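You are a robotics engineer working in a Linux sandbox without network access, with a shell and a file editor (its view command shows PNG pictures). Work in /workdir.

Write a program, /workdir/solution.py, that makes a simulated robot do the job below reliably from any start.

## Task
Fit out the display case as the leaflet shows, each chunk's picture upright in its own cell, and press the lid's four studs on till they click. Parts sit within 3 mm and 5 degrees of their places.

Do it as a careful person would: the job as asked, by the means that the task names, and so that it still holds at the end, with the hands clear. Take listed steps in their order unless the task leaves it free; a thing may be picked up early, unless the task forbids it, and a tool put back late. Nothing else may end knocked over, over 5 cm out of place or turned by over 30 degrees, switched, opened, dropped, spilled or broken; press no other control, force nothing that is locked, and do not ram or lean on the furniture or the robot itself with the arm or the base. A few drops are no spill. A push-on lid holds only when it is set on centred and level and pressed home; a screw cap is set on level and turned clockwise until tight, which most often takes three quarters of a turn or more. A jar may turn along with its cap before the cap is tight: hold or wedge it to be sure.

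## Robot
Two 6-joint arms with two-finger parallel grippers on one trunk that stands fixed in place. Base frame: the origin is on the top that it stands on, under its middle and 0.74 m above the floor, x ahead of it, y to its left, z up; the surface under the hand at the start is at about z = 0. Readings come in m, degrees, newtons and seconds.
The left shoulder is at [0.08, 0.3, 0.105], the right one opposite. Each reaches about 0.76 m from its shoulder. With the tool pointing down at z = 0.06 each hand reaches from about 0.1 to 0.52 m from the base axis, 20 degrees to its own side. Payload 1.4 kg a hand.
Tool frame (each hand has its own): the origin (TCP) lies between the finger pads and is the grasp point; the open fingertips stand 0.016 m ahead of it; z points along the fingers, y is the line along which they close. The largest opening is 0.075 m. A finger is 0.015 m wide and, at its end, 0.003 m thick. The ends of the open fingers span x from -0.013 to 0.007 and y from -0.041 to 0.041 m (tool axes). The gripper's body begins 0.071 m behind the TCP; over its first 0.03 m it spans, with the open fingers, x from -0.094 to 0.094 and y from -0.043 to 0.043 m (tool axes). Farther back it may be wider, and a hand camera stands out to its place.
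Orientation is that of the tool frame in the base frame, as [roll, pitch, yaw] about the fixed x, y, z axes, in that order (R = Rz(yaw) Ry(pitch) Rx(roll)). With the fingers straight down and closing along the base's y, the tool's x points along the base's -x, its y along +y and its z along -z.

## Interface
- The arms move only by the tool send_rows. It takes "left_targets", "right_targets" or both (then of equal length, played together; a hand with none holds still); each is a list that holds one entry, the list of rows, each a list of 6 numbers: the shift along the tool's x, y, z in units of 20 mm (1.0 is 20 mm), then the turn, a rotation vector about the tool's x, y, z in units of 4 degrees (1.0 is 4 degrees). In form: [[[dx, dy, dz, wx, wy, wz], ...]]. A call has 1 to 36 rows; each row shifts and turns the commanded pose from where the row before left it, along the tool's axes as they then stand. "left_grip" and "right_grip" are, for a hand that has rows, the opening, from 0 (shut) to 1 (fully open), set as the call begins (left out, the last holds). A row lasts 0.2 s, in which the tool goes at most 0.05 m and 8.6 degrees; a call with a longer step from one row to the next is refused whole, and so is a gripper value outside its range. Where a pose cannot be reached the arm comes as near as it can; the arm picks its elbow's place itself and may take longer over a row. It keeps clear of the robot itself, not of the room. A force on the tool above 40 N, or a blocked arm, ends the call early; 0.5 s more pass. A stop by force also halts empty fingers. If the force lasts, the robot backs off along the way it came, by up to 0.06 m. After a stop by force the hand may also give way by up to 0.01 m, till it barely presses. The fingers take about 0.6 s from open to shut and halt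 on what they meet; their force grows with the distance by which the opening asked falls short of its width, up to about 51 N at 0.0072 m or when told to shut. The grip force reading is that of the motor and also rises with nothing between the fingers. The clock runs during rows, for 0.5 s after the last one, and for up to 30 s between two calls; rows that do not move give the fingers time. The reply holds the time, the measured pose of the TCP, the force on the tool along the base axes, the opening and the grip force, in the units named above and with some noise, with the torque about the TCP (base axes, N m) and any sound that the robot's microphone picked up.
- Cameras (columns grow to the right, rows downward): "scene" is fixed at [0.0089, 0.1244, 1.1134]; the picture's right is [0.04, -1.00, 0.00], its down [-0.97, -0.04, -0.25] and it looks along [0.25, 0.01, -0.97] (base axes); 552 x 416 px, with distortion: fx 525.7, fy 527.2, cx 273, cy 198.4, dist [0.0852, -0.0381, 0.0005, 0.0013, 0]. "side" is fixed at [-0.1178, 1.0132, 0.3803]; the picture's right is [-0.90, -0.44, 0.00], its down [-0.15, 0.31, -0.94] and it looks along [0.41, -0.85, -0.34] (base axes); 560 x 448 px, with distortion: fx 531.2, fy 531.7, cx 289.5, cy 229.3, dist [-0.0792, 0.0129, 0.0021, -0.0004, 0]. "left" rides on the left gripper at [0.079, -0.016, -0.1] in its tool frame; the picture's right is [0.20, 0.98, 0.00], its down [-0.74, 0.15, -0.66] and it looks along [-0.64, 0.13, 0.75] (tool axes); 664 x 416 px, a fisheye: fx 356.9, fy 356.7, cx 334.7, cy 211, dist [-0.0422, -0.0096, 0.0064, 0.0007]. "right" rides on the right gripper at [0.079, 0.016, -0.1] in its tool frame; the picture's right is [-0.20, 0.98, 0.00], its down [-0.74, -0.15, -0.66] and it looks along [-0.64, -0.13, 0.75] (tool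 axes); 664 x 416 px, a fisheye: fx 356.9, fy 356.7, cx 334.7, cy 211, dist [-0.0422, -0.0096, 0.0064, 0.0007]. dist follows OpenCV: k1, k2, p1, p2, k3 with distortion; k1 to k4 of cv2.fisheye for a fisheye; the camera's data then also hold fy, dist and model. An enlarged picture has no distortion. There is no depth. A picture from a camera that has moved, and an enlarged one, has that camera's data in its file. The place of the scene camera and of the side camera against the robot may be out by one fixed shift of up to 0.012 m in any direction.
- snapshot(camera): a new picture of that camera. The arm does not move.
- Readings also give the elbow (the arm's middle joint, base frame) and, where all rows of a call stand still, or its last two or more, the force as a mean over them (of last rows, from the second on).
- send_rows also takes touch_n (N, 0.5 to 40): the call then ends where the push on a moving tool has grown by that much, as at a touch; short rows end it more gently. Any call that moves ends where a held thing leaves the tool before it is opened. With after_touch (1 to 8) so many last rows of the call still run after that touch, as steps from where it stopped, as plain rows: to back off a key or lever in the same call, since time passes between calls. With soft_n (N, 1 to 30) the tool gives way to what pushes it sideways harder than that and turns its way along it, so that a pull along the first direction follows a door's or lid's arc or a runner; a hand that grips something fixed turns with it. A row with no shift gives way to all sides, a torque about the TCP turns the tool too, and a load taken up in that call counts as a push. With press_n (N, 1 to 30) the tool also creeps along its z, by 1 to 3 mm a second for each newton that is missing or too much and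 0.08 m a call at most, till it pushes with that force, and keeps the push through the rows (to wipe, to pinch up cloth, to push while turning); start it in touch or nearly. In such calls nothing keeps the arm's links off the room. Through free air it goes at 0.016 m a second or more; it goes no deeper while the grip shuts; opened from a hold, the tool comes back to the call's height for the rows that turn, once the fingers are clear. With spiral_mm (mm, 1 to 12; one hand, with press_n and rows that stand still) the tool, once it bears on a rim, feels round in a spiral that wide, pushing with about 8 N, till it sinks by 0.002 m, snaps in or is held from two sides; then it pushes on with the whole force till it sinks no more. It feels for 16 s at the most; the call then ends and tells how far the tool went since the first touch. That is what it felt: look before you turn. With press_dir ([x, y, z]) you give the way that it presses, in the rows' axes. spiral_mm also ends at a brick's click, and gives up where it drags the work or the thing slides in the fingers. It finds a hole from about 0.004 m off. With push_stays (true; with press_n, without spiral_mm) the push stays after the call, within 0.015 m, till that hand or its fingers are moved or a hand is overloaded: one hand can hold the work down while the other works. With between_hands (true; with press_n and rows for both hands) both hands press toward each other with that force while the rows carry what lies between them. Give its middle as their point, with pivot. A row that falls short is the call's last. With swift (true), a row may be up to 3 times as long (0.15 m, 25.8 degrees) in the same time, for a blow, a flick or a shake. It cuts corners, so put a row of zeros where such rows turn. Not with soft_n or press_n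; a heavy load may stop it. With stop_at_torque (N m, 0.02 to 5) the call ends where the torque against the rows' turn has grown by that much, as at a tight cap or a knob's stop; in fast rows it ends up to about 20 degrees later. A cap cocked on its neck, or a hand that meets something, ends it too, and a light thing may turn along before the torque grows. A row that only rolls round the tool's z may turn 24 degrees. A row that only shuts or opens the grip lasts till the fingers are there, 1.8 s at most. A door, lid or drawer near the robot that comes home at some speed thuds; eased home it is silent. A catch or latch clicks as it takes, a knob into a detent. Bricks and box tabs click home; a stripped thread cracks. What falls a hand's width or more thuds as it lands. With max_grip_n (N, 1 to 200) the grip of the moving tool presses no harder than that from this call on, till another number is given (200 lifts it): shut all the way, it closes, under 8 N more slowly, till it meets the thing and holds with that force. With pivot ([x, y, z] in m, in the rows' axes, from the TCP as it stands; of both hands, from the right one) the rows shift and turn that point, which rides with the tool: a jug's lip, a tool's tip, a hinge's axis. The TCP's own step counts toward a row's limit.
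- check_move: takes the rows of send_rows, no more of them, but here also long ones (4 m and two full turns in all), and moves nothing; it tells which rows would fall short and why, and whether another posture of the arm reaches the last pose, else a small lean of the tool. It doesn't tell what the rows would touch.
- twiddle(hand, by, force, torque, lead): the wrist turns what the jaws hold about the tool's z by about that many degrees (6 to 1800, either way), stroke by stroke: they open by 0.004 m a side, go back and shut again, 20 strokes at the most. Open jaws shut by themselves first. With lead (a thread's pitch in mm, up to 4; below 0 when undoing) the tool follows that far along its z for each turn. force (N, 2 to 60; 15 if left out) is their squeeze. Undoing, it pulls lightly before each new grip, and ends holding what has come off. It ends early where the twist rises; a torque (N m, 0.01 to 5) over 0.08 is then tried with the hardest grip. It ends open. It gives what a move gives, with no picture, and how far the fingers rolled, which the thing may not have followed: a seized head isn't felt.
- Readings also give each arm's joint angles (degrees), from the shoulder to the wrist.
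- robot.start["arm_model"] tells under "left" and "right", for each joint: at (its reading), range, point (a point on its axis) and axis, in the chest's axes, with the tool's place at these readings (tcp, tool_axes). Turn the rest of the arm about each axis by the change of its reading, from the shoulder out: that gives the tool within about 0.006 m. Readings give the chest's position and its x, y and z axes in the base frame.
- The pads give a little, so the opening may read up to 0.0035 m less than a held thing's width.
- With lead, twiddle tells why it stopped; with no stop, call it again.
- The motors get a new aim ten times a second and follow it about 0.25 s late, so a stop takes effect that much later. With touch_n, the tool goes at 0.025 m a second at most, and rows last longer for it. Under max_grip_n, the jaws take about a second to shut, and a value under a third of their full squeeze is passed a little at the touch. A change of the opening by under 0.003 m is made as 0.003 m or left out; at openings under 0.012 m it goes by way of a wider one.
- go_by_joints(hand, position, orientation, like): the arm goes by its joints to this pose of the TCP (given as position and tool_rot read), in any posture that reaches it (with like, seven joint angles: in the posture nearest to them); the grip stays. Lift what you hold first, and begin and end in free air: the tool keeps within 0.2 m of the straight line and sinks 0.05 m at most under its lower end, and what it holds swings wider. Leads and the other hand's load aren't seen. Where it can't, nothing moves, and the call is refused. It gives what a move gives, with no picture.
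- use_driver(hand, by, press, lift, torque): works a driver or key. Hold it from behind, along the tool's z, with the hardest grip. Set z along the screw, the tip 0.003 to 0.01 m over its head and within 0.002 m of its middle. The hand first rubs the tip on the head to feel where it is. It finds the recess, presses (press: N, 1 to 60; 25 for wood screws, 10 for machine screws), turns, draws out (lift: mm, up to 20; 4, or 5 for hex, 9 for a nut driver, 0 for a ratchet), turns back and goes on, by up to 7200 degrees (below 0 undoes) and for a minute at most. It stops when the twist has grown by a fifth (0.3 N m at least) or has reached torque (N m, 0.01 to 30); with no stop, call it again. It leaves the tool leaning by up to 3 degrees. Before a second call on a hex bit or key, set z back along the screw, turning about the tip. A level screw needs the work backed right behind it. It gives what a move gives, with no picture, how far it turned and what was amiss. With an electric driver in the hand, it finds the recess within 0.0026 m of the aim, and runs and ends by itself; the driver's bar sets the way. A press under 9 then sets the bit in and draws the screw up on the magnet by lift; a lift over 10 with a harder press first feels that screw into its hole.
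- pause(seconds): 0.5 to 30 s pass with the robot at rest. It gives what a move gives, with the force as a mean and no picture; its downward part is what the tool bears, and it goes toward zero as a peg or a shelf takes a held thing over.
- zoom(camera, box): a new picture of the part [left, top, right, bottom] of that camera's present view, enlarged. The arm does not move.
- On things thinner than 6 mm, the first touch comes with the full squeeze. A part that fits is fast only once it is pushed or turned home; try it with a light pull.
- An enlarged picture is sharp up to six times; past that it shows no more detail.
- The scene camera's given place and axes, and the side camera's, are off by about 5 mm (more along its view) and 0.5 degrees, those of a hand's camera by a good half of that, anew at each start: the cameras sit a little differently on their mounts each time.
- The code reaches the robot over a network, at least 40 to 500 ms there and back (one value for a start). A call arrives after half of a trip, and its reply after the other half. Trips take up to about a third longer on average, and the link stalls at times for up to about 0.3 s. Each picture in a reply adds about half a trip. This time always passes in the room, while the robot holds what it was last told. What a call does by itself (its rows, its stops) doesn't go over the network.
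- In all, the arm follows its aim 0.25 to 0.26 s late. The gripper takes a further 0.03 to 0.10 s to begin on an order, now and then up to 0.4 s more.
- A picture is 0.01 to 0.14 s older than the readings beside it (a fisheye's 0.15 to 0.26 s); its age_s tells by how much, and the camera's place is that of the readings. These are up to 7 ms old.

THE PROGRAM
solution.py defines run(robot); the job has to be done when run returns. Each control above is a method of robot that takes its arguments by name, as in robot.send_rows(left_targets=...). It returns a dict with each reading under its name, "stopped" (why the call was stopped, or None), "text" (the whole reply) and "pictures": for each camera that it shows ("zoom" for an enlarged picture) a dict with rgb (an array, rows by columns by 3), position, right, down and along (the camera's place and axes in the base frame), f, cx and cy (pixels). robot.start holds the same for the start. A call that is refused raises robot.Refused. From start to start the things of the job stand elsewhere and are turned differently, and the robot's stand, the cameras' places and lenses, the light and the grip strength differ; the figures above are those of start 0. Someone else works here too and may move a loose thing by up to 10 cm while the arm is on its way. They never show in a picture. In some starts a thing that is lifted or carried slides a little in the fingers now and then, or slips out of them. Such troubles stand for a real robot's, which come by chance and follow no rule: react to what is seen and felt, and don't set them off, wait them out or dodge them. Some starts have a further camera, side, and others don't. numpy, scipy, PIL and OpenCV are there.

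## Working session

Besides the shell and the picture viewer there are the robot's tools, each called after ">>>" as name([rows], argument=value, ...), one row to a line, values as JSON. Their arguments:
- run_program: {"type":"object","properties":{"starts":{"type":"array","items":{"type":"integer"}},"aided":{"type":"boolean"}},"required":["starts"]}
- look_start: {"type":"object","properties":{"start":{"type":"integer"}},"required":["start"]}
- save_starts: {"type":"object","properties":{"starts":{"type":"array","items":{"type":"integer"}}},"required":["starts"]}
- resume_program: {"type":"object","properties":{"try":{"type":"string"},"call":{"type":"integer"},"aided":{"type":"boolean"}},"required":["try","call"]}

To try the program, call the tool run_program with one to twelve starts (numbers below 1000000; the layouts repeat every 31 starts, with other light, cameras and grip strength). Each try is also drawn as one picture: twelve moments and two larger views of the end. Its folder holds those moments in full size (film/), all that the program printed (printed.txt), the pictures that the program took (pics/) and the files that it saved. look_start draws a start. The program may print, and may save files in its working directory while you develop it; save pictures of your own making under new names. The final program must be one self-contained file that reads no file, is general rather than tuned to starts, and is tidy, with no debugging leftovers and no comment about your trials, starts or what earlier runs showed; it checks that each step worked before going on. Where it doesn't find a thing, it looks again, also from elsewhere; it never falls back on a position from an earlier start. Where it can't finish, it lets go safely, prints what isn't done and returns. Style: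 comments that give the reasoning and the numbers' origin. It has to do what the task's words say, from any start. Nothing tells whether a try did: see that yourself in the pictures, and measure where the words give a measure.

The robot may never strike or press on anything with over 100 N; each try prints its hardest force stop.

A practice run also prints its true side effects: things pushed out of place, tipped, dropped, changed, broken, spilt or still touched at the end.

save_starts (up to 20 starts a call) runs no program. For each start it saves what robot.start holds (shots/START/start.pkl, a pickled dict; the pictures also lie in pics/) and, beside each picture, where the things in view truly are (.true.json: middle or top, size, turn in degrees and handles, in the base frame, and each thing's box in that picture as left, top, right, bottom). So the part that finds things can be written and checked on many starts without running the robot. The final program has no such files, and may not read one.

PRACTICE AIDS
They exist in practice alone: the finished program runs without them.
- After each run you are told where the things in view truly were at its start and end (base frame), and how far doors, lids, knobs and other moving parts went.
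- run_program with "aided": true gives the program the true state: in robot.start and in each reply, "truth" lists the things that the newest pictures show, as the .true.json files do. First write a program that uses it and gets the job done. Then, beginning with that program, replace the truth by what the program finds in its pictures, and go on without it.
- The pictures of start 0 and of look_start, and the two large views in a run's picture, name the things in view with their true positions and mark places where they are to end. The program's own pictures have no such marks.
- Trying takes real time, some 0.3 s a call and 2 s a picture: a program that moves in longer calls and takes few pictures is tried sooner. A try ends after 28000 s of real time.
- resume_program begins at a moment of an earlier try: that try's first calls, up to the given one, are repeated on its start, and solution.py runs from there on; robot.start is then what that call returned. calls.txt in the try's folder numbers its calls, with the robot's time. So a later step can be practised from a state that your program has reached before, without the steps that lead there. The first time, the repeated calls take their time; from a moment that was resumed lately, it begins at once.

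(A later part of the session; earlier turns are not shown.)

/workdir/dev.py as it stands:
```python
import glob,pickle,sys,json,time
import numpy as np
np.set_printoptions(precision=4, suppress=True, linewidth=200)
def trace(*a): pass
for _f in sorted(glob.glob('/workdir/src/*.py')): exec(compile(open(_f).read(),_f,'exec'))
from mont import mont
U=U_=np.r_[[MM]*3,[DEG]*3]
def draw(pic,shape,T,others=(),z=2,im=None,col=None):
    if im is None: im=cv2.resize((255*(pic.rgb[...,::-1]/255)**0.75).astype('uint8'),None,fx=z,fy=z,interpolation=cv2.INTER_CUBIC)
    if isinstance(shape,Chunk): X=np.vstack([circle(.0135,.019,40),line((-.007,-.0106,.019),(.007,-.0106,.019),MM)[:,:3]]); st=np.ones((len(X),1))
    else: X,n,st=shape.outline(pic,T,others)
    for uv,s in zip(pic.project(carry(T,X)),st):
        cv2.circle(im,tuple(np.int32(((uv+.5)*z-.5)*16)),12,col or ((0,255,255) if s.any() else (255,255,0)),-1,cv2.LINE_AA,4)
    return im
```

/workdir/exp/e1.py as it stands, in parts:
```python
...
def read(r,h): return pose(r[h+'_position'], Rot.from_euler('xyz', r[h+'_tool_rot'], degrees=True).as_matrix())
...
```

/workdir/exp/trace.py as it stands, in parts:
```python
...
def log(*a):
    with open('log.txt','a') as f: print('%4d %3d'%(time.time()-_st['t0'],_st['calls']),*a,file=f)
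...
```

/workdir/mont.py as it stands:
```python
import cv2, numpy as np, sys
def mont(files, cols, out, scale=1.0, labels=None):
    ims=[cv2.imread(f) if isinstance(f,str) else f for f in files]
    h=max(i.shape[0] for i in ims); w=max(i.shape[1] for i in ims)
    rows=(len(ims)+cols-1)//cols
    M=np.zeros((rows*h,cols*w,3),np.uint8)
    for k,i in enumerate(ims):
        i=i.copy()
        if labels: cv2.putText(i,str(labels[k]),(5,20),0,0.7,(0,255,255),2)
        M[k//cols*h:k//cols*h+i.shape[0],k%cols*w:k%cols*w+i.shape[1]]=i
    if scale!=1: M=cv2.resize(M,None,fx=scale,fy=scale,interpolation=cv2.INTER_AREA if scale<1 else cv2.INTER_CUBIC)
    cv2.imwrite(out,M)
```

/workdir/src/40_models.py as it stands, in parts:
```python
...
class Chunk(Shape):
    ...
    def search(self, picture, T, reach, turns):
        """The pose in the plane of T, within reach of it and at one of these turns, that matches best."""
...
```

```bash
cd /workdir && ls -d runs/032*; for d in runs/032*_15* runs/032*_3; do echo == $d; grep -n -B9 -A4 "heard: pop" $d/log.txt | sed 's/  */ /g' | cut -c1-220; done; cat exp/trace.py
```

```text
runs/032_start1
runs/032_start11
runs/032_start15
runs/032_start18
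runs/032_start19
runs/032_start2
runs/032_start28
runs/032_start3
runs/032_start4
runs/032_start5
runs/032_start6
runs/032_start8
== runs/032*_15*
== runs/032*_3
import pickle, time, os
LIMIT=3300
np.set_printoptions(precision=2, suppress=True, linewidth=250)
U_=np.r_[[MM]*3,[DEG]*3]
_st={'n':0,'t0':time.time(),'calls':0,'pics':[]}
def log(*a):
    with open('log.txt','a') as f: print('%4d %3d'%(time.time()-_st['t0'],_st['calls']),*a,file=f)
def trace(kind,*a):
    if time.time()-_st['t0']>LIMIT: raise TimeoutError('too long')
    if kind=='send':
        side,n,opt,r=a; _st['calls']+=1; _st['truth']=r.get('truth',_st.get('truth'))
        extra=[l for l in r['text'].split('\n') if not l.startswith(('left_','right_','clock','chest','left joints','right joints'))]
        log('  send',side[0],n,{k:(round(v,2) if isinstance(v,float) else v) for k,v in opt.items() if k!='press_dir'},np.array(r[side+'_position'])/MM,'F',r.get(side+'_mean force',r[side+'_contact_force']),'gap',r[side+'_finger_gap'],r['stopped'] or '',*extra)
    elif kind=='overview':
        job,m=a; d=dict(m.__dict__); d['rgb']=np.clip(m.rgb,0,255).astype('uint8')
        pickle.dump({'start':job.robot.start,'q':[x.q for x in job.arms],'mos':d,'mat':job.mat},open('over.pkl','wb'))
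    elif kind=='setback':
        dump(a[1])
        import traceback; log('SETBACK#%d'%_st['dumps'],a[0],'@',' '.join(f.name for f in traceback.extract_tb(__import__('sys').exc_info()[2])[1:]))
    elif kind=='left':
        job,part,seat=a; t=''
        c=tr('disp'); key=part.name[:5] if part not in job.studs+[job.lid] else 'press' if part in job.studs else 'clear'
        key='red' if key.startswith('red') else key
        if c and tr(key):
            C=standing(*c[0][0][:2],c[0][1]*DEG)@inverse(job.case.T)@part.site.T@seat; b=min(tr(key),key=lambda x:length(x[0]-C[:3,3]))
            t='TRUE %s yaw %.0f tilt %s'%((carry(inverse(C),b[0])/MM).round(1),(b[1]-yaw_of(C)/DEG+90)%180-90,b[2])
        log('LEFT',part.name,(as_six(inverse(seat)@inverse(part.site.T)@part.T)/U_).round(1),'max %.1f'%(np.abs(job.off_seat(part,seat)).max()/MM),t)
    elif kind=='found':
        job,t=a
        if t.handled: log('FOUND',t.name,[k for k in ('upright','flat','on_side','on_head') if getattr(t,k,0) is t.lie],carry(t.T,t.shape.middle)/MM,'z',t.T[:3,2],'x',t.T[:3,0],'TRUE',sorted(tr(t.name[:3] if t not in job.studs else 'press'),key=lambda x:length(x[0]-t.T[:3,3]))[:1])
    elif kind=='measured':
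        job,thing,cam,fit,doubt=a; arm=cam.parent
        if arm in job.arms:
            with open('meas.pkl','ab') as f: pickle.dump(dict(n=_st['n'],name=thing.name,side=arm.side,q=arm.q,load=arm.load and arm.load.name,held=job.hand_of(thing) is arm,parent=getattr(thing.parent,'name',None),G=fit.T,info=fit.information,pull=fit.pull,guess=inverse(cam.T)@thing.T,doubt=doubt,T=thing.T,cam=cam.local,err=arm.error.copy(),truth=_st.get('truth'),share=fit.share,F=arm.reply[arm.side+'_contact_force']),f)
    elif kind=='picture':
        _st['calls']+=1; a[0].n=len(_st['pics']); _st['pics'].append(0)
    elif kind=='fit':
        thing,pics,guess,cov,fit,others=a; _st['n']+=1
        log('  fit#%d'%_st['n'],thing.name,pics[0].camera,len(pics),'share %.2f n %d'%(fit.share,fit.count),'d',as_six(inverse(guess)@fit.T)/U_,'sd',np.sqrt(np.diag(fit.cov))/U_)
        ims=[]
        for pic in pics:
            im=np.ascontiguousarray((255*(np.clip(pic.rgb[...,::-1],0,255)/255)**0.75).astype('uint8'))
            for T,col in ((guess,(0,0,255)),(fit.T,(0,255,255))):
                if isinstance(thing.shape,Chunk): X=np.vstack([circle(.0135,.019,30),line((-.007,-.0106,.019),(.007,-.0106,.019),2*MM)[:,:3]])
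                else: X=thing.shape.outline(pic,T,others)[0] if T is fit.T else thing.shape.corners
                for uv in pic.project(carry(T,X)): cv2.circle(im,tuple(np.int32(np.clip(uv,-1e4,1e4)*16)),9,col,-1,cv2.LINE_AA,4)
            if pic.width>700:
                c=np.clip(pic.project(fit.T[:3,3]).astype(int)-[300,220],0,[pic.width-600,pic.height-440]); im=im[c[1]:c[1]+440,c[0]:c[0]+600]
            ims.append(cv2.imencode('.jpg',im,[1,88])[1])
        with open('fits.pkl','ab') as f: pickle.dump((_st['n'],thing.name,ims,[getattr(p,'n',0) if p.width<700 else -1 for p in pics],guess,fit.T,cov,[({k:getattr(getattr(s,'knob',s),k) for k in ('faces','materials','middle','radius')} if s is not LID else None,T) for s,T in others if length(carry(T,s.middle)-fit.T[:3,3])<s.radius+thing.shape.radius+.15],fit.share),f)
    else: log(kind,*a)
def dump(job):
    M=job.belief.members; idx=lambda m: None if m is None else -1 if m is job.belief else M.index(m)
    S=[{k:(idx(v) if k in('parent','load') else v) for k,v in m.__dict__.items() if k in('parent','load','local','error','q','gap','known','fitted','command','reading','handled','shunned')} for m in M]
    for s,m in zip(S,M):
        if getattr(m,'lie',None): s['lie_name']=[k for k in ('upright','flat','on_side','on_head') if getattr(m,k,0) is m.lie][0]
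    _st['dumps']=_st.get('dumps',0)+1
    pickle.dump({'S':S,'cov':job.belief.cov,'mat':job.mat,'truth':_st.get('truth')},open('state%d.pkl'%_st['dumps'],'wb'))
def tr(name): return [(t['centre'],t['yaw'],t['tilt']) for t in _st['truth'] or [] if t['name'].startswith(name)]grep: runs/032*_15*/log.txt: No such file or directory
grep: runs/032*_3/log.txt: No such file or directory
```

```bash
cd /workdir && for d in runs/032_start15 runs/032_start3; do echo == $d; grep -B5 -A4 "heard: pop" $d/log.txt | sed 's/  */ /g' | cut -c1-200; done; echo; grep -h -A1 "'press_n': 20\|'press_n': 30" runs/032*/log.txt | sed 's/  */ /g; s/^ *[0-9]* [0-9]* send //' | cut -c1-130 | head -90
```

```text
== runs/032_start15
1440 487 send l 4 {} [278.5 336.4 61.6] F [0.52, 0.29, 0.36] gap 0.0148 
1446 488 send l 7 {'press_n': 3} [279. 337.1 54.3] F [0.22, 0.34, 0.51] gap 0.0148 
1446 488 touch [ 0.22 -0.66 3.64 -0.09 0.11 0.19]
1446 488 sought [ 0.22 -0.66 3.64 -0.09 0.11 0.19]
1454 489 send l 7 {'press_n': 20} [278.6 336. 50.8] F [-2.26, 3.82, 19.39] gap 0.0148 heard: snap
1462 490 send l 7 {'press_n': 1.5} [279.5 336.1 53.6] F [-0.85, 0.93, 3.83] gap 0.0148 heard: pop
1469 491 send l 5 {'left_grip': 0.43} [278.4 336.1 53.1] F [-1.49, -0.15, 3.51] gap 0.0317 
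1471 492 send l 8 {} [279.5 337.8 98.5] F [0.06, -0.87, -0.78] gap 0.0317 
1472 493 fit#334 case left 1 share 0.96 n 171 d [-1.08 -0.04 -0.3 -0.08 0.03 0.17] sd [0.17 0.23 0.63 0.25 0.28 0.13]
1472 493 fit#335 stud 3 left 1 share 0.69 n 46 d [ 0.47 -1.63 -1.05 -0.89 0.06 -0.35] sd [0.55 0.33 1.25 1.46 1.93 4.99]
== runs/032_start3
1389 444 touch [-0.64 0. 4.68 -0.06 -0.13 -0.02]
1475 445 send l 7 {'press_n': 8, 'spiral_mm': 6} [185.1 122.2 62.1] F [2.45, 1.13, 8.38] gap 0.0146 the left tool went since the first touch: [0.0007, -0.0007, -0.0001]
1485 446 send l 7 {'press_n': 1.5} [186.3 121.2 62.7] F [-1.83, 2.61, 2.41] gap 0.0146 
1485 446 sought [-3.36 -2.44 4.42 3.42 0.09 -0.45]
1494 447 send l 7 {'press_n': 20} [185.8 121.5 60.6] F [4.16, 3.13, 19.85] gap 0.0149 heard: snap
1503 448 send l 7 {'press_n': 1.5} [187.2 119.6 62.9] F [-1.49, 2.43, 2.04] gap 0.0149 heard: pop
1510 449 send l 5 {'left_grip': 0.43} [188.9 119.2 62.1] F [-1.78, 1.96, 2.49] gap 0.0316 
1514 450 send l 7 {} [203.2 112. 101.9] F [-0.19, -0.3, -0.83] gap 0.0319 
1515 451 fit#304 case left 1 share 0.79 n 293 d [-0.47 -1.64 0.75 -0.64 0.32 0.5 ] sd [0.24 0.21 0.59 0.24 0.25 0.1 ]
1515 451 fit#305 stud 2 left 1 share 0.80 n 53 d [ 2.43 3.8 -1.06 -2.89 0.49 0.69] sd [0.33 0.28 1.38 1.28 1.38 4.69]

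l 7 {'press_n': 20} [244.4 294.4 59.1] F [2.29, -2.33, 19.09] gap 0.0146 heard: snap
l 7 {'press_n': 1.5} [244.6 294.5 59.8] F [-1.14, -0.66, 2.14] gap 0.0146 
--
l 7 {'press_n': 20} [282. 31.9 56.2] F [-6.91, -2.83, 18.12] gap 0.0146 
l 7 {'press_n': 1.5} [282.3 32.2 58. ] F [-4.17, -1.52, 3.49] gap 0.0146 
--
r 7 {'press_n': 20} [261.9 25. 61.3] F [2.82, -0.58, 17.56] gap 0.0146 
r 7 {'press_n': 1.5} [262.5 25.3 63.5] F [-0.6, -2.03, 3.51] gap 0.0146 
--
r 7 {'press_n': 30} [263.1 23.7 71.2] F [-2.29, 2.38, 22.86] gap 0.0 heard: snap
r 7 {'press_n': 1.5} [264.1 25.7 76.2] F [-1.6, -0.86, 7.23] gap 0.0 
--
l 7 {'press_n': 20} [401.5 33.4 56.5] F [0.79, 5.15, 17.66] gap 0.0146 
l 7 {'press_n': 1.5} [401.9 33. 58.8] F [-1.91, 2.6, 4.35] gap 0.0146 
--
r 7 {'press_n': 30} [391.9 36.7 70.6] F [0.4, -5.34, 21.22] gap 0.0 heard: snap
r 7 {'press_n': 1.5} [394. 38. 78.3] F [-1.5, -3.84, 7.19] gap 0.0 
--
l 7 {'press_n': 20} [373.4 307.9 55.9] F [-0.13, -2.71, 17.25] gap 0.0146 heard: snap
l 7 {'press_n': 1.5} [373.7 308. 57.1] F [-1.35, -1.17, 3.49] gap 0.0146 
--
l 7 {'press_n': 20} [288.6 32.5 55.3] F [-4.22, -1.53, 18.13] gap 0.0149 
l 7 {'press_n': 1.5} [289. 31.9 57.7] F [-2.1, 1.55, 3.92] gap 0.0149 
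--
l 7 {'press_n': 30} [285.2 26.5 65.7] F [1.93, 3.47, 23.15] gap 0.0 heard: snap
l 7 {'press_n': 1.5} [287.1 24.6 72.3] F [-0.58, 2.53, 6.71] gap 0.0 
--
l 7 {'press_n': 20} [302.5 294.3 58.4] F [1.81, -0.88, 18.85] gap 0.0149 heard: snap
l 7 {'press_n': 1.5} [302.7 294.2 59.5] F [-0.7, -0.3, 3.88] gap 0.0149 
--
l 7 {'press_n': 20} [178.8 299.5 59.1] F [-0.44, 3.94, 19.28] gap 0.0149 heard: snap
l 7 {'press_n': 1.5} [183.2 299.7 59.4] F [-2.01, 2.28, 2.49] gap 0.0149 
--
l 7 {'press_n': 20} [156.3 42.3 53.5] F [-2.92, 3.7, 19.16] gap 0.0146 
l 7 {'press_n': 1.5} [156.3 41.4 55.4] F [-0.93, 1.48, 3.27] gap 0.0146 
--
l 7 {'press_n': 30} [157.5 44.1 68.6] F [-0.91, -3.13, 24.97] gap 0.0 heard: snap
l 7 {'press_n': 1.5} [158.9 41.6 73.1] F [-0.97, 0.81, 5.59] gap 0.0 
--
l 7 {'press_n': 20} [410.5 74.2 58. ] F [-3.54, -1.92, 17.79] gap 0.0148 heard: snap
l 7 {'press_n': 1.5} [411.1 74. 59.7] F [-3.34, 1.46, 4.24] gap 0.0148 
--
l 7 {'press_n': 20} [405.3 344.1 55.4] F [-0.47, -2.13, 17.77] gap 0.0148 heard: snap
l 7 {'press_n': 1.5} [405.8 344. 56.8] F [-2.45, -0.29, 3.22] gap 0.0148 
--
l 7 {'press_n': 20} [278.6 336. 50.8] F [-2.26, 3.82, 19.39] gap 0.0148 heard: snap
l 7 {'press_n': 1.5} [279.5 336.1 53.6] F [-0.85, 0.93, 3.83] gap 0.0148 heard: pop
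--
l 7 {'press_n': 20} [282.1 76.8 56.5] F [-3.02, -1.6, 18.34] gap 0.0148 heard: snap
l 7 {'press_n': 1.5} [282.6 76.6 57.8] F [-2.16, 0.92, 2.94] gap 0.0148 
--
l 7 {'press_n': 20} [266.4 304.9 54.9] F [-1.93, 2.54, 18.2] gap 0.0149 heard: snap
l 7 {'press_n': 1.5} [267.4 305.1 57.3] F [-1.99, 0.95, 3.52] gap 0.0149 
--
l 7 {'press_n': 20} [270. 23.8 59. ] F [1.54, 3.36, 17.48] gap 0.0146 heard: snap
l 7 {'press_n': 1.5} [270.1 23.8 60.2] F [-0.82, 2.71, 3.15] gap 0.0146 
--
l 7 {'press_n': 20} [400.8 26.3 58.2] F [0.97, 3.82, 17.99] gap 0.0149 
l 7 {'press_n': 1.5} [401.1 26. 60.7] F [-1.13, 2.32, 4.55] gap 0.0149 
--
l 7 {'press_n': 30} [398.8 29. 66.4] F [0.09, 4.2, 21.9] gap 0.0 heard: snap
l 7 {'press_n': 1.5} [400.7 27.7 73.4] F [-1.76, 3.07, 7.09] gap 0.0 
--
l 7 {'press_n': 20} [395.7 305.8 57. ] F [0.68, 2.36, 18.37] gap 0.0148 
l 7 {'press_n': 1.5} [396.2 306.3 57.9] F [-1.75, -0.15, 3.39] gap 0.0148 heard: snap
--
l 7 {'press_n': 20} [236.9 -75.1 62.4] F [-2.69, -0.29, 16.76] gap 0.0148 heard: snap
l 7 {'press_n': 1.5} [237.2 -75.4 63.9] F [-1.36, 2.53, 4.83] gap 0.0148 
--
r 7 {'press_n': 20} [ 285.9 -335.6 55.1] F [-3.59, -0.29, 18.64] gap 0.0148 heard: snap
r 7 {'press_n': 1.5} [ 287. -335.8 55.9] F [-3.98, 1.83, 3.16] gap 0.0148 
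--
r 7 {'press_n': 20} [ 417.2 -307.2 50.9] F [-1.93, -5.68, 17.02] gap 0.0148 
r 7 {'press_n': 1.5} [ 418.8 -306.2 53.9] F [-2.39, -3.79, 3.73] gap 0.0148 
--
r 7 {'press_n': 20} [ 422.5 -313.5 57. ] F [-0.7, 3.17, 17.4] gap 0.0148 heard: snap
r 7 {'press_n': 1.5} [ 422.9 -313.8 58.4] F [-2.2, 1.08, 3.76] gap 0.0148 
--
r 7 {'press_n': 20} [364.7 -45.3 49.5] F [-2.19, -1.9, 16.98] gap 0.0148 heard: snap
r 7 {'press_n': 1.5} [367. -45.9 51.1] F [-4.41, -0.51, 4.06] gap 0.0148 
--
l 7 {'press_n': 20} [426.6 37.8 61.3] F [1.01, 5.15, 17.49] gap 0.0148 
l 7 {'press_n': 1.5} [427.2 37.6 63.8] F [-1.73, 2.27, 4.28] gap 0.0148 
--
l 7 {'press_n': 30} [424. 44.1 66.5] F [-5.39, -1.97, 21.68] gap 0.0 heard: snap
l 7 {'press_n': 1.5} [426. 42.6 74.4] F [-3.98, 0.62, 7.28] gap 0.0 
--
l 7 {'press_n': 20} [427.8 320.3 58.6] F [-1.31, 2.59, 18.21] gap 0.0146 heard: snap
l 7 {'press_n': 1.5} [428.5 320.6 60.2] F [-2.19, 0.13, 3.55] gap 0.0146 
--
```

```bash
cd /workdir && cat runs/0[12-3]*/log.txt | grep -o "heard: .*" | cut -c1-40 | sort | uniq -c; grep -h "heard: .*\(snap\|click\|pop\)" runs/0[12-3]*/log.txt | sed 's/  */ /g' | awk '{print $6,$7,$8, $(NF-3), $(NF-2),$NF}' | sed 's/\[[^ ]* //; s/gap 0.01[45][0-9]*/stud/' | sort | uniq -c; grep -n "STUD\b\|^PIN" src/40_models.py; sed -n 1,89p src/60_belief.py
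```

```text
      2 heard: pop
    129 heard: snap
      3 heard: snap hardest press of base, trunk
      1 heard: snap stopped in row 7 (left hand)
      1 heard: snap stops so far: 1, the hardest
     27 heard: thud
      1 heard: thud stopped in row 10 (left hand
      2 heard: thud stopped in row 5 (left hand)
      2 {'press_n': 1.5} stud pop
      1 {'press_n': 1.5} stud snap
      2 {'press_n': 20} [-3.8, 56.0] snap
      2 {'press_n': 20} hardest at N
     75 {'press_n': 20} stud snap
      1 {'press_n': 22} stud snap
     50 {'press_n': 30} gap 0.0 snap
      2 {'press_n': 30} hardest at N
      1 {'press_n': 8, 'spiral_mm': now the one
6:PINS = rectangle(139.5 * MM, 65.5 * MM, RIM)
262:STUD, PIN = Turned([(8, 0), (8, 13), (5, 16)]), Turned([(2.5, 0), (2.5, 10), (1.7, 11.5)])
# ---------------------------------------------------------------- what is believed about the room

class Belief:
    """One Kalman filter over all that is uncertain: the cameras' seats, the errors of the arms'
    readings and the things' poses. A picture of one thing so improves the aim at all others.
    It also serves as the room's own frame."""

    def __init__(self):
        self.cov, self.members = np.zeros((0, 0)), []

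    def admit(self, member, cov):
        member.span = slice(len(self.cov), len(self.cov) + len(cov))
        self.cov = np.pad(self.cov, (0, len(cov)))
        self.members.append(member)
        self.loosen(member, cov)

    def loosen(self, member, cov, keep=1.0):
        """Keep that share of what was known of a member, and add this much uncertainty."""
        keep = np.ones(len(cov)) * keep
        self.cov[member.span] *= keep[:, None]
        self.cov[:, member.span] *= keep
        self.cov[member.span, member.span] += cov

    def locate(self):
        return np.eye(4), np.zeros((6, len(self.cov)))

    def between(self, a, b):
        """Pose of b in the frame of a, and how it changes with the filter's state."""
        (A, Ja), (B, Jb) = a.locate(), b.locate()
        G = inverse(A) @ B
        return G, Jb - adjoint(inverse(G)) @ Ja

    def surprise(self, J, fit, floor):
        """By how many standard deviations a fit would shift the belief."""
        own = J @ self.cov @ J.T
        pull = np.linalg.solve(np.eye(6) + fit.information @ (own + floor), fit.pull)
        return np.sqrt(abs(pull @ own @ pull))

    def learn(self, J, fit, floor):
        """Take in a fit; floor is the error that the models and lenses leave however good it looks."""
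        damping = np.linalg.inv(np.eye(6) + fit.information @ (J @ self.cov @ J.T + floor))
        gain = self.cov @ J.T @ damping
        change = gain @ fit.pull
        self.cov = self.cov - gain @ fit.information @ J @ self.cov
        self.cov = (self.cov + self.cov.T) / 2
        for member in self.members:
            member.correct(change[member.span])


class Frame:
    """A roughly known pose that rides on a parent: the room, a hand or another thing."""

    def __init__(self, belief, parent, local, cov):
        self.belief, self.parent, self.local = belief, parent, local
        belief.admit(self, cov)

    @property
    def T(self):
        return self.locate()[0]

    def locate(self):
        T, J = self.parent.locate()
        J = adjoint(inverse(self.local)) @ J
        J[:, self.span] += np.eye(6)
        return T @ self.local, J

    def correct(self, change):
        self.local = self.local @ nudge(change)

    def loosen(self, shift, angle):
        self.belief.loosen(self, spread(shift, angle))

    def assume(self, frame, T, shift, angle):
        """Take it as known, to within so much, that it lies at pose T in another frame."""
        (believed, J), information = self.belief.between(frame, self), np.linalg.inv(spread(shift, angle))
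        self.belief.learn(J, Fit(T, None, information, information @ as_six(inverse(believed) @ T)), 0)

    def reset(self, parent, local, cov):
        self.parent, self.local = parent, local
        self.belief.loosen(self, cov, keep=0.0)

    def ride_on(self, parent):
        self.local, J = self.belief.between(parent, self)
        self.parent = parent
        change = np.eye(len(self.belief.cov))
        change[self.span] = J
        self.belief.cov = change @ self.belief.cov @ change.T
```

```bash
cd /workdir && python - <<'E'
import glob,re
import numpy as np
rows=[]
for f in sorted(glob.glob('runs/0[23]*/log.txt')):
    L=open(f).read().split('\n')
    for i,l in enumerate(L):
        if ' touch [' in l:
            v=[float(x) for x in re.search(r'\[(.*)\]',l).group(1).split()]
            nxt=L[i+1:i+8]
            s=[x for x in nxt if 'sought' in x]
            w=[float(x) for x in re.search(r'\[(.*)\]',s[0]).group(1).split()] if s else None
            sp=any('spiral' in x for x in nxt[:2])
            rows.append((v[2],f[5:-8],sp,w and w[2],np.hypot(*v[:2])))
rows.sort()
print(len(rows)); print(np.histogram([r[0] for r in rows],np.arange(0,13,.5)))
for r in rows:
    if r[0]>4.3: print(r[0],r[1],r[2],r[3])
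E
grep -h "hardest press of base" runs/03[0-2]*/log.txt | sed 's/.*hardest press/hardest press/' | sort | uniq -c | sort -rn | head
```

```text
219
(array([ 0,  0,  0,  3,  9, 22, 35, 32,  8,  8,  6,  7,  4,  7,  5,  5,  2,
        7,  1,  1,  2,  0,  0,  4, 14]), array([ 0. ,  0.5,  1. ,  1.5,  2. ,  2.5,  3. ,  3.5,  4. ,  4.5,  5. ,
        5.5,  6. ,  6.5,  7. ,  7.5,  8. ,  8.5,  9. ,  9.5, 10. , 10.5,
       11. , 11.5, 12. , 12.5]))
4.37 020_start8 False 4.37
4.38 027_start30 False 4.38
4.53 020_start1 False 4.53
4.68 032_start3 True 4.42
4.73 032_start5 True 3.32
4.81 020_start1 False 4.81
4.85 020_start11 False 4.85
4.89 032_start11 True 3.67
4.91 032_start2 True 0.92
4.93 032_start1 True 5.19
5.02 022_start18 False 5.02
5.03 028_start7 False 5.03
5.06 032_start2 True 2.37
5.13 028_start9 False 5.13
5.15 032_start2 True 3.7
5.33 032_start4 True 3.87
5.54 022_start20 True 2.35
5.61 022_start16 True 4.43
5.7 022_start19 True 1.43
5.71 028_start6 True 5.99
5.84 028_start0 True 1.31
5.84 028_start13 True 1.46
5.96 028_start6 True 6.19
6.0 028_start12 True 3.87
6.28 028_start6 True 5.77
6.32 028_start22 True 3.66
6.36 028_start6 True 6.34
6.76 022_start16 True 7.1
6.84 028_start6 True 6.58
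6.88 032_start8 True 4.19
6.9 022_start16 True 6.16
6.91 022_start16 True 7.12
6.96 022_start16 True 7.25
6.96 022_start19 True 6.92
7.07 022_start19 True 7.13
7.13 028_start9 True 7.21
7.18 028_start6 True 6.41
7.33 022_start14 True 5.48
7.45 032_start18 True 2.65
7.61 022_start14 True 7.16
7.63 032_start15 True 2.06
7.87 022_start19 True 7.24
7.94 032_start3 True 2.37
7.95 032_start2 True 3.25
8.07 032_start5 True 7.06
8.26 028_start22 True 3.93
8.54 020_start0 True 1.02
8.67 020_start4 True 6.79
8.75 028_start13 True 4.13
8.76 028_start22 True 8.83
8.79 020_start8 True 7.09
8.83 028_start7 True 8.82
8.84 032_start8 True 3.39
9.37 020_start4 True 9.12
9.9 028_start10 True 5.03
10.22 032_start5 True 4.84
10.27 032_start28 True 4.87
11.78 027_start20 True 11.44
11.86 027_start20 True 11.82
11.86 027_start20 True 11.9
11.95 027_start20 True 11.8
12.0 027_start20 True 12.33
12.04 027_start20 True 12.12
12.09 027_start20 True 12.13
12.13 027_start20 True 12.08
12.15 027_start20 True 11.87
12.17 027_start20 True 11.97
12.2 027_start20 True 12.1
12.23 027_start20 True 12.09
12.25 027_start20 True 12.1
12.34 027_start20 True 12.38
12.36 027_start20 True 12.34
12.41 027_start20 True 12.01
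12.43 027_start20 True 12.73
12.49 027_start20 True 12.5
12.53 027_start20 True 12.79
12.55 027_start20 True 12.38
12.55 027_start20 True 12.64
12.62 027_start20 True 12.52
12.62 027_start20 True 12.81
12.66 027_start20 True 12.25
12.66 027_start20 True 12.84
12.66 027_start20 True 13.03
12.79 027_start20 True 11.93
12.85 027_start20 True 12.88
12.86 027_start20 True 12.68
12.87 027_start20 True 12.83
12.87 027_start20 True 13.26
12.95 027_start20 True 12.85
13.04 027_start20 True 12.94
13.15 027_start20 True 12.79
13.15 027_start20 True 13.44
13.23 027_start20 True 12.81
13.24 027_start20 True 13.3
13.25 027_start20 True 13.01
13.26 027_start20 True 13.3
13.27 027_start20 True 13.19
13.32 027_start20 True 13.11
13.4 027_start20 True 13.27
13.86 028_start6 True 13.93
13.96 028_start6 False None
14.09 028_start6 True 13.76
17.55 020_start0 True 17.63
18.12 020_start0 True 18.18
18.34 020_start0 True 18.12
18.82 020_start0 True 19.12
19.17 020_start0 True 19.9
19.19 020_start0 True 19.19
19.43 020_start0 True 19.46
19.46 020_start0 True 19.35
19.58 020_start0 True 19.83
20.88 020_start0 True 20.91
```

```bash
cd /workdir && ls runs/032_start6; cat runs/032_start6/printed.txt | tail -5 | cut -c1-300; grep -B12 -A12 "stopped in" runs/032_start6/log.txt | sed 's/  */ /g; s/ sd .*//' | cut -c1-420; echo; grep "lid" runs/032_start19/log.txt | sed 's/  */ /g; s/ sd .*//' | cut -c1-200 | head -8
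```

```text
calls.txt
film
film.png
fits.pkl
log.txt
meas.pkl
over.pkl
pics
printed.txt
solution.py
state1.pkl
state2.pkl
state3.pkl
state4.pkl
state5.pkl
The display case is fitted out and its studs have clicked.
1528 454 send l 7 {'press_n': 1.5} [154.3 303.4 59.2] F [1.57, 1.79, 1.71] gap 0.015 
1531 455 send l 5 {'left_grip': 0.43} [152.4 302.2 61.1] F [0.12, 0.24, -0.29] gap 0.032 
1532 456 send l 7 {} [154.5 304. 104.1] F [-0.22, -0.85, -0.56] gap 0.032 
1533 457 fit#275 case left 1 share 0.92 n 542 d [-1.48 2.53 -0.21 0.18 0.26 -0.49]
1533 457 fit#276 stud 3 left 1 share 0.80 n 52 d [-0.52 0.3 -1.53 0.36 1.07 0.11]
1533 457 LEFT stud 3 [-0.5 0.7 4.6 0.1 0.1 -0. ] max 4.6 TRUE [ -10.7 -158.7 -30.5] yaw -3 tilt 0
1534 457 plan stud 4 at [-0. 0.37 -0. ] taking 2.61 direct 3.54 left tilt 30 None
1538 458 send l 17 {'left_grip': 0.43} [-31.7 405.8 91.5] F [0.6, -1.08, -0.16] gap 0.032 
1539 459 fit#277 stud 4 left 1 share 0.73 n 48 d [-1.26 0.07 -0.45 0.05 0.15 2.82]
1541 460 send l 8 {} [-12.1 378.5 38.2] F [0.09, 0.58, 0.45] gap 0.032 
1542 461 fit#278 stud 4 left 1 share 1.00 n 66 d [-0.82 -0.13 -0.09 -0.02 0.19 0.11]
1543 462 fit#279 stud 4 left 1 share 0.95 n 85 d [ 0.12 0.09 2.06 -0.11 0.21 -4.11]
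1545 463 send l 6 {} [ -5. 376. 27.9] F [-0.7, 2.5, 0.3] gap 0.032 stopped in row 5 (left hand): the force on the tool passed its limit at 45 N (the readings are from after the stop); the commanded pose is now the measured one stops so far: 1, the hardest at 45 N stopped in row 5 (left hand): the force on the tool passed its limit at 45 N (the readings are from after the stop); the commanded pose is now the measured 
1545 463 SETBACK#4 the left arm was held up @ install place fetch take move follow
1546 464 send l 10 {} [-22.7 391.2 93.3] F [0.89, -0.8, -0.32] gap 0.032 stops so far: 1, the hardest at 45 N
1547 464 plan stud 4 at [-0. 0.37 0. ] taking 4.14 direct 5.07 left tilt 30 None
1550 465 send l 6 {'left_grip': 0.43} [-40.1 392.2 92.5] F [0.96, -0.59, -0.2] gap 0.032 stops so far: 1, the hardest at 45 N
1551 466 fit#280 stud 4 left 1 share 0.97 n 64 d [ 1.34 -0.56 -0.29 -0.09 -0.24 0.43]
1553 467 send l 8 {} [-14.1 379.8 38.6] F [-0.15, -0.4, 0.87] gap 0.032 stops so far: 1, the hardest at 45 N
1554 468 fit#281 stud 4 left 1 share 0.89 n 59 d [ 0.01 0.46 -0.47 -0.14 0.05 -0.34]
1555 469 fit#282 stud 4 left 1 share 0.89 n 80 d [ 0.15 0.53 1.65 -0.14 0.22 4.35]
1556 470 send l 6 {} [ -6.1 373.1 17.3] F [0.51, 0.09, 0.58] gap 0.032 stops so far: 1, the hardest at 45 N
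1556 470 at grasp [-0.03 0.48 0.45 -0.09 0.14 -0.15]
1558 471 send l 5 {'left_grip': 0.0} [ -6.2 373.5 17. ] F [0.56, -0.56, 0.0] gap 0.015 stops so far: 1, the hardest at 45 N
1563 472 send l 11 {} [-42.7 397. 89.1] F [1.13, -0.51, -0.45] gap 0.015 stops so far: 1, the hardest at 45 N

 157 22 fit#11 lid scene 1 share 0.83 n 246 d [-34. -13.95 -2.91 0.4 0.01 -7.88]
 158 22 fit#12 lid scene 1 share 1.00 n 165 d [ 8.89 6.63 -2.84 0.4 0.17 7.93]
1676 385 SETBACK#2 no hand can reach the lid @ install place fetch drag_clear
1681 388 fit#219 lid scene 1 share 0.85 n 249 d [-26.69 -11.99 -1.36 0.17 -0.03 -6.53]
1681 388 fit#220 lid scene 1 share 1.00 n 109 d [14.73 13.03 -1.18 0.19 -0.04 11.32]
1682 388 SETBACK#3 no hand can reach the lid @ install place fetch drag_clear
1683 389 fit#221 lid scene 1 share 0.87 n 252 d [-28.11 -12.6 -1.1 0.13 -0.01 -6.57]
1683 389 fit#222 lid scene 1 share 1.00 n 106 d [16.14 16.24 -0.27 0.1 -0.02 11.43]
```

```bash
cd /workdir && cat src/55_hand.py src/50_kin.py; grep -h "hardest press of base" runs/0[23]*/log.txt | sed 's/.*hardest press/hardest press/' | cut -c1-150 | sort | uniq -c | sort -rn | head; grep -l "hardest press of base" runs/0[23]*/log.txt
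```

```text
# ---------------------------------------------------------------- the hand
# Tool frame, millimetres. A finger's edge toward the camera is straight; the other one slants.
# Each level: z, x of the slanting edge, thickness.

FINGER_LEVELS = [(15.5, -5.5, 3), (-12, -31, 8), (-34, -51, 17), (-47, -92, 23), (-55, -92, 26)]
FINGER_EDGE, WIDEST = 7, 0.075
MOUNTS = {"left": nudge([0.079, -0.016, -0.1, -0.5997, -0.488, 1.3039]),        # the cameras, as designed
          "right": nudge([0.079, 0.016, -0.1, -0.515, -0.6326, 1.69])}


def finger_corners(gap, side, extra=0.0):
    """A finger's four corners at each level, grown by extra millimetres."""
    inner = gap / 2 / MM
    return np.array([box((x - 1.4 * extra, FINGER_EDGE + extra),
                         (side * (inner - extra / 2), side * (inner + thickness + extra)), (z + extra,))
                     for z, x, thickness in FINGER_LEVELS])


@functools.lru_cache(None)
def hand_shape(gap):
    pieces = [box((-95, 10), (-50, 50), (-86, -51)), box((-75, -14), (-30, 30), (-190, -86)),
              box((66, 104), (-34, 34), (-128, -93)), box((-14, 70), (-22, 22), (-140, -105))]
    for side in -1, 1:
        levels = finger_corners(gap, side, 1.2)
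        pieces += [np.vstack(pair) for pair in zip(levels, levels[1:])]
    return Shape([(points, HIDING) for points in pieces])


def hand_balls(side, gap):
    """The hand as balls (x, y, z, radius): bare points on the fingers' ends, with room to spare elsewhere."""
    balls = [(0.085, MOUNTS[side][1, 3], -0.11, 0.019), (0.05, 0, -0.12, 0.016), (0.015, 0, -0.125, 0.016)]
    balls += [(x, y, -0.069, 0.024) for x in (-0.08, -0.043, -0.006) for y in (-0.033, 0, 0.033)]
    balls += [(-0.0445, 0, z, 0.036) for z in (-0.11, -0.14, -0.17)]
    for finger in -1, 1:
        levels = finger_corners(gap, finger)
        for k, radius, count in (0, 0.0, 7), (1, 2 * MM, 3), (2, 5 * MM, 3):
            points = np.linspace(levels[k], levels[k + 1], count)[k > 0:].reshape(-1, 3)
            balls += [(*point, radius) for point in points]
    return np.array(balls)


def limb_balls(side, q):
    """Upper arm, forearm and wrist motors as balls: centres (... x n x 3) and radii."""
    joints = skeleton(side, q)
    motor = joints[..., 3, :] + (about(2, q[..., 0]) @ about(1, q[..., 1:4].sum(-1)))[..., 0] * -0.065
    shares = np.array([[0.6, 0.4, 0], [0.4, 0.6, 0], [0.2, 0.8, 0], [0, 1, 0], [0, 0.7, 0.3], [0, 0.35, 0.65], [0, 0, 1]])
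    centres = [shares @ joints[..., :3, :], motor[..., None, :], (motor + joints[..., 2, :] - joints[..., 3, :])[..., None, :]]
    return np.concatenate(centres, -2), np.array([0.036, 0.036, 0.04, 0.07, 0.06, 0.05, 0.045, 0.045, 0.025])


class FingerOutline:
    """The open fingers as their own camera sees them; fitting it tells how the camera sits on the hand."""

    roughness = Shape.roughness

    def __init__(self, gap):
        g = gap / 2 / MM
        strokes = [((7, g + 20.34, -42), (7, g + 10.32, -18)), ((7, g + 6.81, -7), (7, g + 3.44, 12)),
                   ((7, g + 2.2, 15.48), (7, g + 0.5, 15.48)), ((-10.32, g, 10), (-38.51, g + 1.5, -22))]
        one = np.vstack([line(np.array(a) * MM, np.array(b) * MM, pitch * MM)
                         for (a, b), pitch in zip(strokes, (1.9, 1.4, 0.4, 1.9))])
        self.edges = np.vstack([one, one * [1, -1, 1, 1, -1, 1]])
        self.steps = np.outer(np.repeat([1, -1], len(one)), [-0.05, -0.2, 0.6])

    def outline(self, picture, T, others):
        _, uv, normal = edge_pixels(picture, T, self.edges)
        keep = picture.inside(uv)
        return self.edges[keep, :3], normal[keep], self.steps[keep]


# ---------------------------------------------------------------- the arm's kinematics
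# Lengths and ranges are those of robot.start["arm_model"]. My six joints: swing about the
# upright, three pitches (shoulder, elbow, wrist), the wrist's sideways lean, and the roll.

BASES = {"left": np.array([0.06, 0.3, 0.105]), "right": np.array([0.06, -0.3, 0.105])}
SHOULDER, UPPER_ARM, FOREARM, FOREARM_BEND, WRIST_LINK = 0.02, 0.264, 0.2522, 13.76 * DEG, 0.074
WRIST_TO_TCP = np.array([0.0445, 0.0, 0.166])
LOWEST = np.array([-148, -88, 2, -88, -88, -118]) * DEG
HIGHEST = np.array([148, 118, 175, 88, 88, 118]) * DEG


def about(axis, angles):
    """Rotation matrices about x, y or z (0, 1, 2) for an array of angles."""
    R = np.zeros(np.shape(angles) + (3, 3))
    i, j = (axis + 1) % 3, (axis + 2) % 3
    R[..., axis, axis] = 1
    R[..., i, i] = R[..., j, j] = np.cos(angles)
    R[..., j, i] = np.sin(angles)
    R[..., i, j] = -R[..., j, i]
    return R


def skeleton(side, q):
    """Shoulder, elbow, forearm's end and wrist centre (... x 4 x 3) at joint angles q (... x 6)."""
    pitch = np.cumsum(q[..., 1:4], -1) - [0, FOREARM_BEND, 0]
    links = np.stack([np.sin(pitch), 0 * pitch, np.cos(pitch)], -1) * [[UPPER_ARM], [FOREARM], [WRIST_LINK]]
    points = np.cumsum(np.concatenate([0 * links[..., :1, :] + [SHOULDER, 0, 0], links], -2), -2)
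    return BASES[side] + points @ about(2, -q[..., 0])


def tool_pose(side, q):
    T = np.zeros(q.shape[:-1] + (4, 4))
    T[..., :3, :3] = about(2, q[..., 0]) @ about(1, q[..., 1:4].sum(-1)) @ about(0, q[..., 4]) @ about(2, q[..., 5])
    T[..., :3, 3] = skeleton(side, q)[..., 3, :] + T[..., :3, :3] @ WRIST_TO_TCP
    T[..., 3, 3] = 1
    return T


def joints_for(side, T, beyond=np.nan):
    """Joint angles, elbow up, for tool poses (... x 4 x 4). Past the arm's length, the cosine of its bend is beyond."""
    wrist = T[..., :3, 3] - T[..., :3, :3] @ WRIST_TO_TCP - BASES[side]
    swing = np.arctan2(wrist[..., 1], wrist[..., 0])
    R = about(2, -swing) @ T[..., :3, :3]
    pitch = np.arctan2(R[..., 0, 2], R[..., 2, 2]) % (2 * np.pi)
    lean = -np.arcsin(np.clip(R[..., 1, 2], -1, 1))
    roll = np.arctan2(R[..., 1, 0], R[..., 1, 1])
    out = np.hypot(wrist[..., 0], wrist[..., 1]) - SHOULDER - WRIST_LINK * np.sin(pitch)
    up = wrist[..., 2] - WRIST_LINK * np.cos(pitch)
    cosine = (out ** 2 + up ** 2 - UPPER_ARM ** 2 - FOREARM ** 2) / (2 * UPPER_ARM * FOREARM)
    bend = np.arccos(np.where(np.abs(cosine) < 1, cosine, beyond))
    shoulder = np.arctan2(out, up) - np.arctan2(FOREARM * np.sin(bend), UPPER_ARM + FOREARM * np.cos(bend))
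    elbow = bend + FOREARM_BEND
    return np.stack([swing, shoulder, elbow, pitch - shoulder - elbow, lean, roll], -1)


    360 hardest press of base, trunk or arm so far: 46 N stops so far: 3, the hardest at 59 N
    111 hardest press of base, trunk or arm so far: 46 N stops so far: 2, the hardest at 43 N
      1 hardest press of base, trunk or arm so far: 46 N stops so far: 3, the hardest at 59 N stopped in row 10 (right hand): the force on the tool passed its
      1 hardest press of base, trunk or arm so far: 46 N stops so far: 2, the hardest at 43 N stopped in row 12 (right hand): the arm was blocked (forearm on 
runs/022_start14/log.txt
```

```bash
cd /workdir && ls runs/032_start6/pics | tail -22; sed -n 458,468p runs/032_start6/calls.txt | cut -c1-160; cat fits.py | head -30
```

```text
590_zoom.json
590_zoom.png
592_right.json
592_right.png
593_zoom.json
593_zoom.png
595_right.json
595_right.png
596_zoom.json
596_zoom.png
598_right.json
598_right.png
599_zoom.json
599_zoom.png
607_right.json
607_right.png
609_right.json
609_right.png
611_right.json
611_right.png
613_right.json
613_right.png
458 1130.6 s check_move
459 1135.5 s send_rows
460 1136.0 s snapshot
461 1136.9 s zoom
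462 1139.3 s send_rows
463 1139.9 s snapshot
464 1140.8 s zoom
465 1145.1 s send_rows
466 1145.6 s snapshot
467 1146.7 s zoom
468 1148.8 s send_rows
import sys,pickle,cv2,glob
from mont import mont
def load(run):
    f=open(glob.glob(f'runs/{run}/fits.pkl')[0],'rb'); D={}
    try:
        while True: x=pickle.load(f); D[x[0]]=x
    except EOFError: return D
if __name__=='__main__':
    ims=[];lab=[];H=330; cols=3
    for a in sys.argv[1:]:
        if a.startswith('H'): H=int(a[1:])
        elif a.startswith('C'): cols=int(a[1:])
        elif '_' in a: D=load(a); r=a.split('start')[1]
        else:
            for j in D[int(a)][2]:
                i=cv2.imdecode(j,1); ims.append(cv2.resize(i,(i.shape[1]*H//i.shape[0],H),interpolation=cv2.INTER_AREA)); lab.append(f'{r} #{a} '+D[int(a)][1])
    mont(ims,min(cols,len(ims)),'v/a.png',1,lab)
```

```bash
cd /workdir && export OMP_NUM_THREADS=1; python fits.py 032_start6 277 278 281 032_start19 11 12 220 H416 C3
```

```text
(no output)
```

View /workdir/v/a.png

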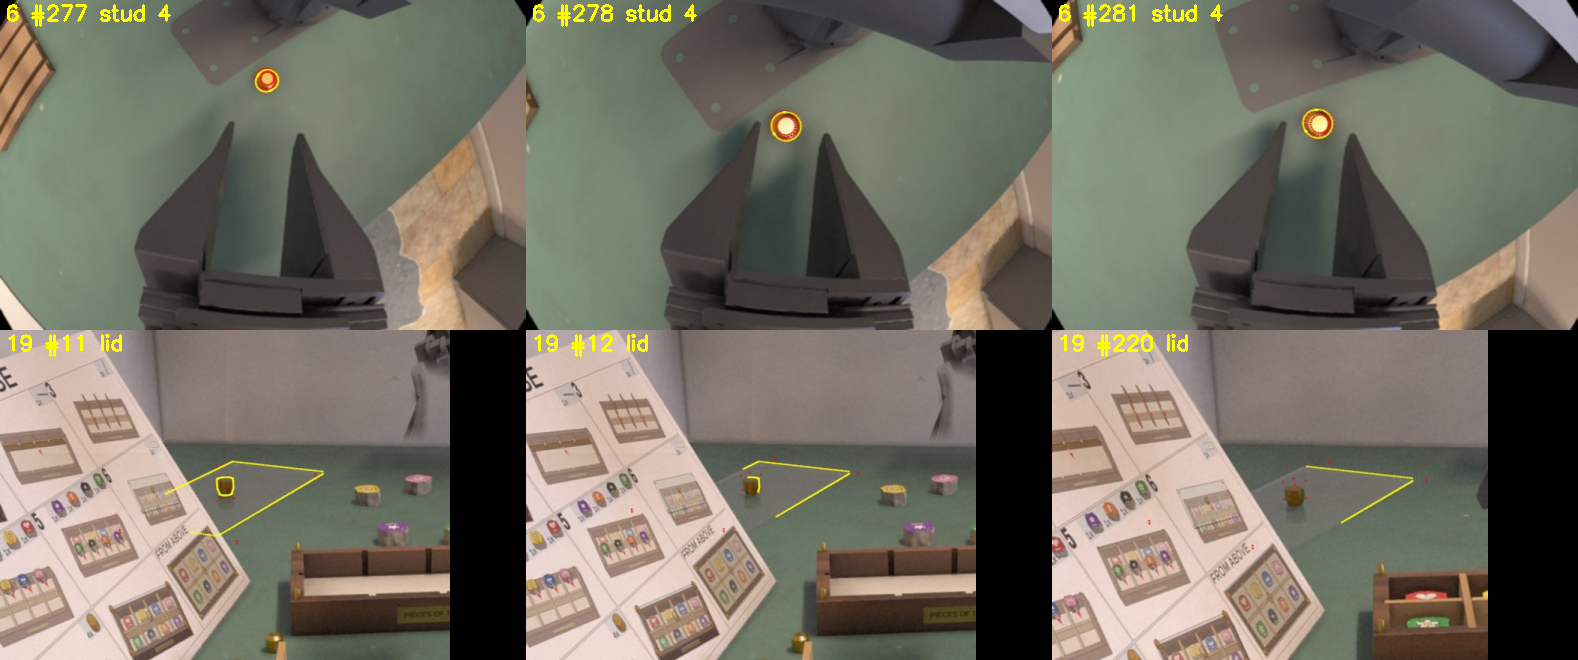

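```bash
cd /workdir && cat f3.py t3.py | head -60; grep -n "berth" src/*.py | cut -c1-200
```

```text
from f1 import *
import dev,os
class R: pass
FL=[]
def tr(kind,*a):
    if kind=='fit': FL.append('%s %.2f'%(a[0].name[:3],a[4].share))
    elif kind=='nameplate': FL.append('NP %.2f'%a[2])
def mkjob(s):
    dev.trace=tr
    f=sorted(glob.glob(f'runs/*_start{s}/over.pkl')); r=R()
    if f:
        d=pickle.load(open(f[-1],'rb')); m=Picture.__new__(Picture); m.__dict__=d['mos']; m.rgb=m.rgb.astype('float32')
    else:
        d=pickle.load(open(f'runs/010_start{s}/log.pkl','rb')); m=load(s); m.camera='scene'; m.shows_arms=False
    r.start=d['start']; job=Job(r)
    for a,q in zip(job.arms,d['q']): a.q=q
    job.mat=mat_bounds(m); job.m=m
    miss=[t.name for t in job.things if t not in job.dividers and not job.find(t,m)]; job.read_nameplate(m)
    return job,miss
def one(s):
    t0=time.time(); FL.clear(); job,miss=mkjob(s); T=truth(s%31) if s<31 else job.robot.start['truth']
    E=np.array([(t.T[:2,3]-x['centre'][:2])/MM for t in job.chunks+[job.case,job.lid] if t.known for x in T if x['name'].split()[0 if 'chunk' in t.name else -1]==t.name.split()[0]])
    return f'{s} {time.time()-t0:.0f}s miss {miss} err {E.mean(0).round()} +-{np.abs(E-E.mean(0)).max():.0f} '+' '.join(f for f in FL if float(f.split()[1])<2)
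if __name__=='__main__':
    from multiprocessing import Pool
    cv2.setNumThreads(1)
    for l in Pool(2).imap(one,map(int,sys.argv[1:])): print(l)
from f3 import *
def one(s):
    job,miss=mkjob(s); out=[f'== {s} miss {miss}']; L=[]
    dev.trace=lambda k,*a: L.append(' '.join(map(str,a))) if k=='plan' else None
    for part in job.parts:
        if part in job.dividers: part.known=True; job.regroup()
        if not part.known: continue
        try:
            p=job.plan(part)
            if p is None: out.append(f'  NONE {part.name} {part.T[:2,3]}')
            elif float(L[-1].split('taking ')[1].split()[0])>4 or (p[3] is not None and part in job.dividers+[job.lid]): out.append('  '+L[-1])
        except Setback as e: out.append(f'  SETBACK {e}')
        part.reset(part.site,part.seat,np.eye(6)*1e-8)
        if part in job.dividers: part.known=False; job.regroup()
    return '\n'.join(out)
if __name__=='__main__':
    from multiprocessing import Pool
    cv2.setNumThreads(1); np.set_printoptions(precision=3,suppress=True)
    for l in Pool(2).imap(one,map(int,sys.argv[1:])): print(l,flush=True)
src/30_shapes.py:34:    berth is how much further than from other things the arms stay away from it."""
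src/30_shapes.py:39:    def __init__(self, pieces, edges=(), berth=0.0):
src/30_shapes.py:40:        self.berth = berth
src/40_models.py:78:        super().__init__([(np.vstack(rings), material)], [loop(corners)[::2] for corners in rings], berth=3 * MM)
src/40_models.py:161:                         berth=3 * MM)
src/40_models.py:267:                berth=6 * MM)
src/70_room.py:302:            room = np.minimum(room, shape.clearance(place, points) - shape.berth)
```

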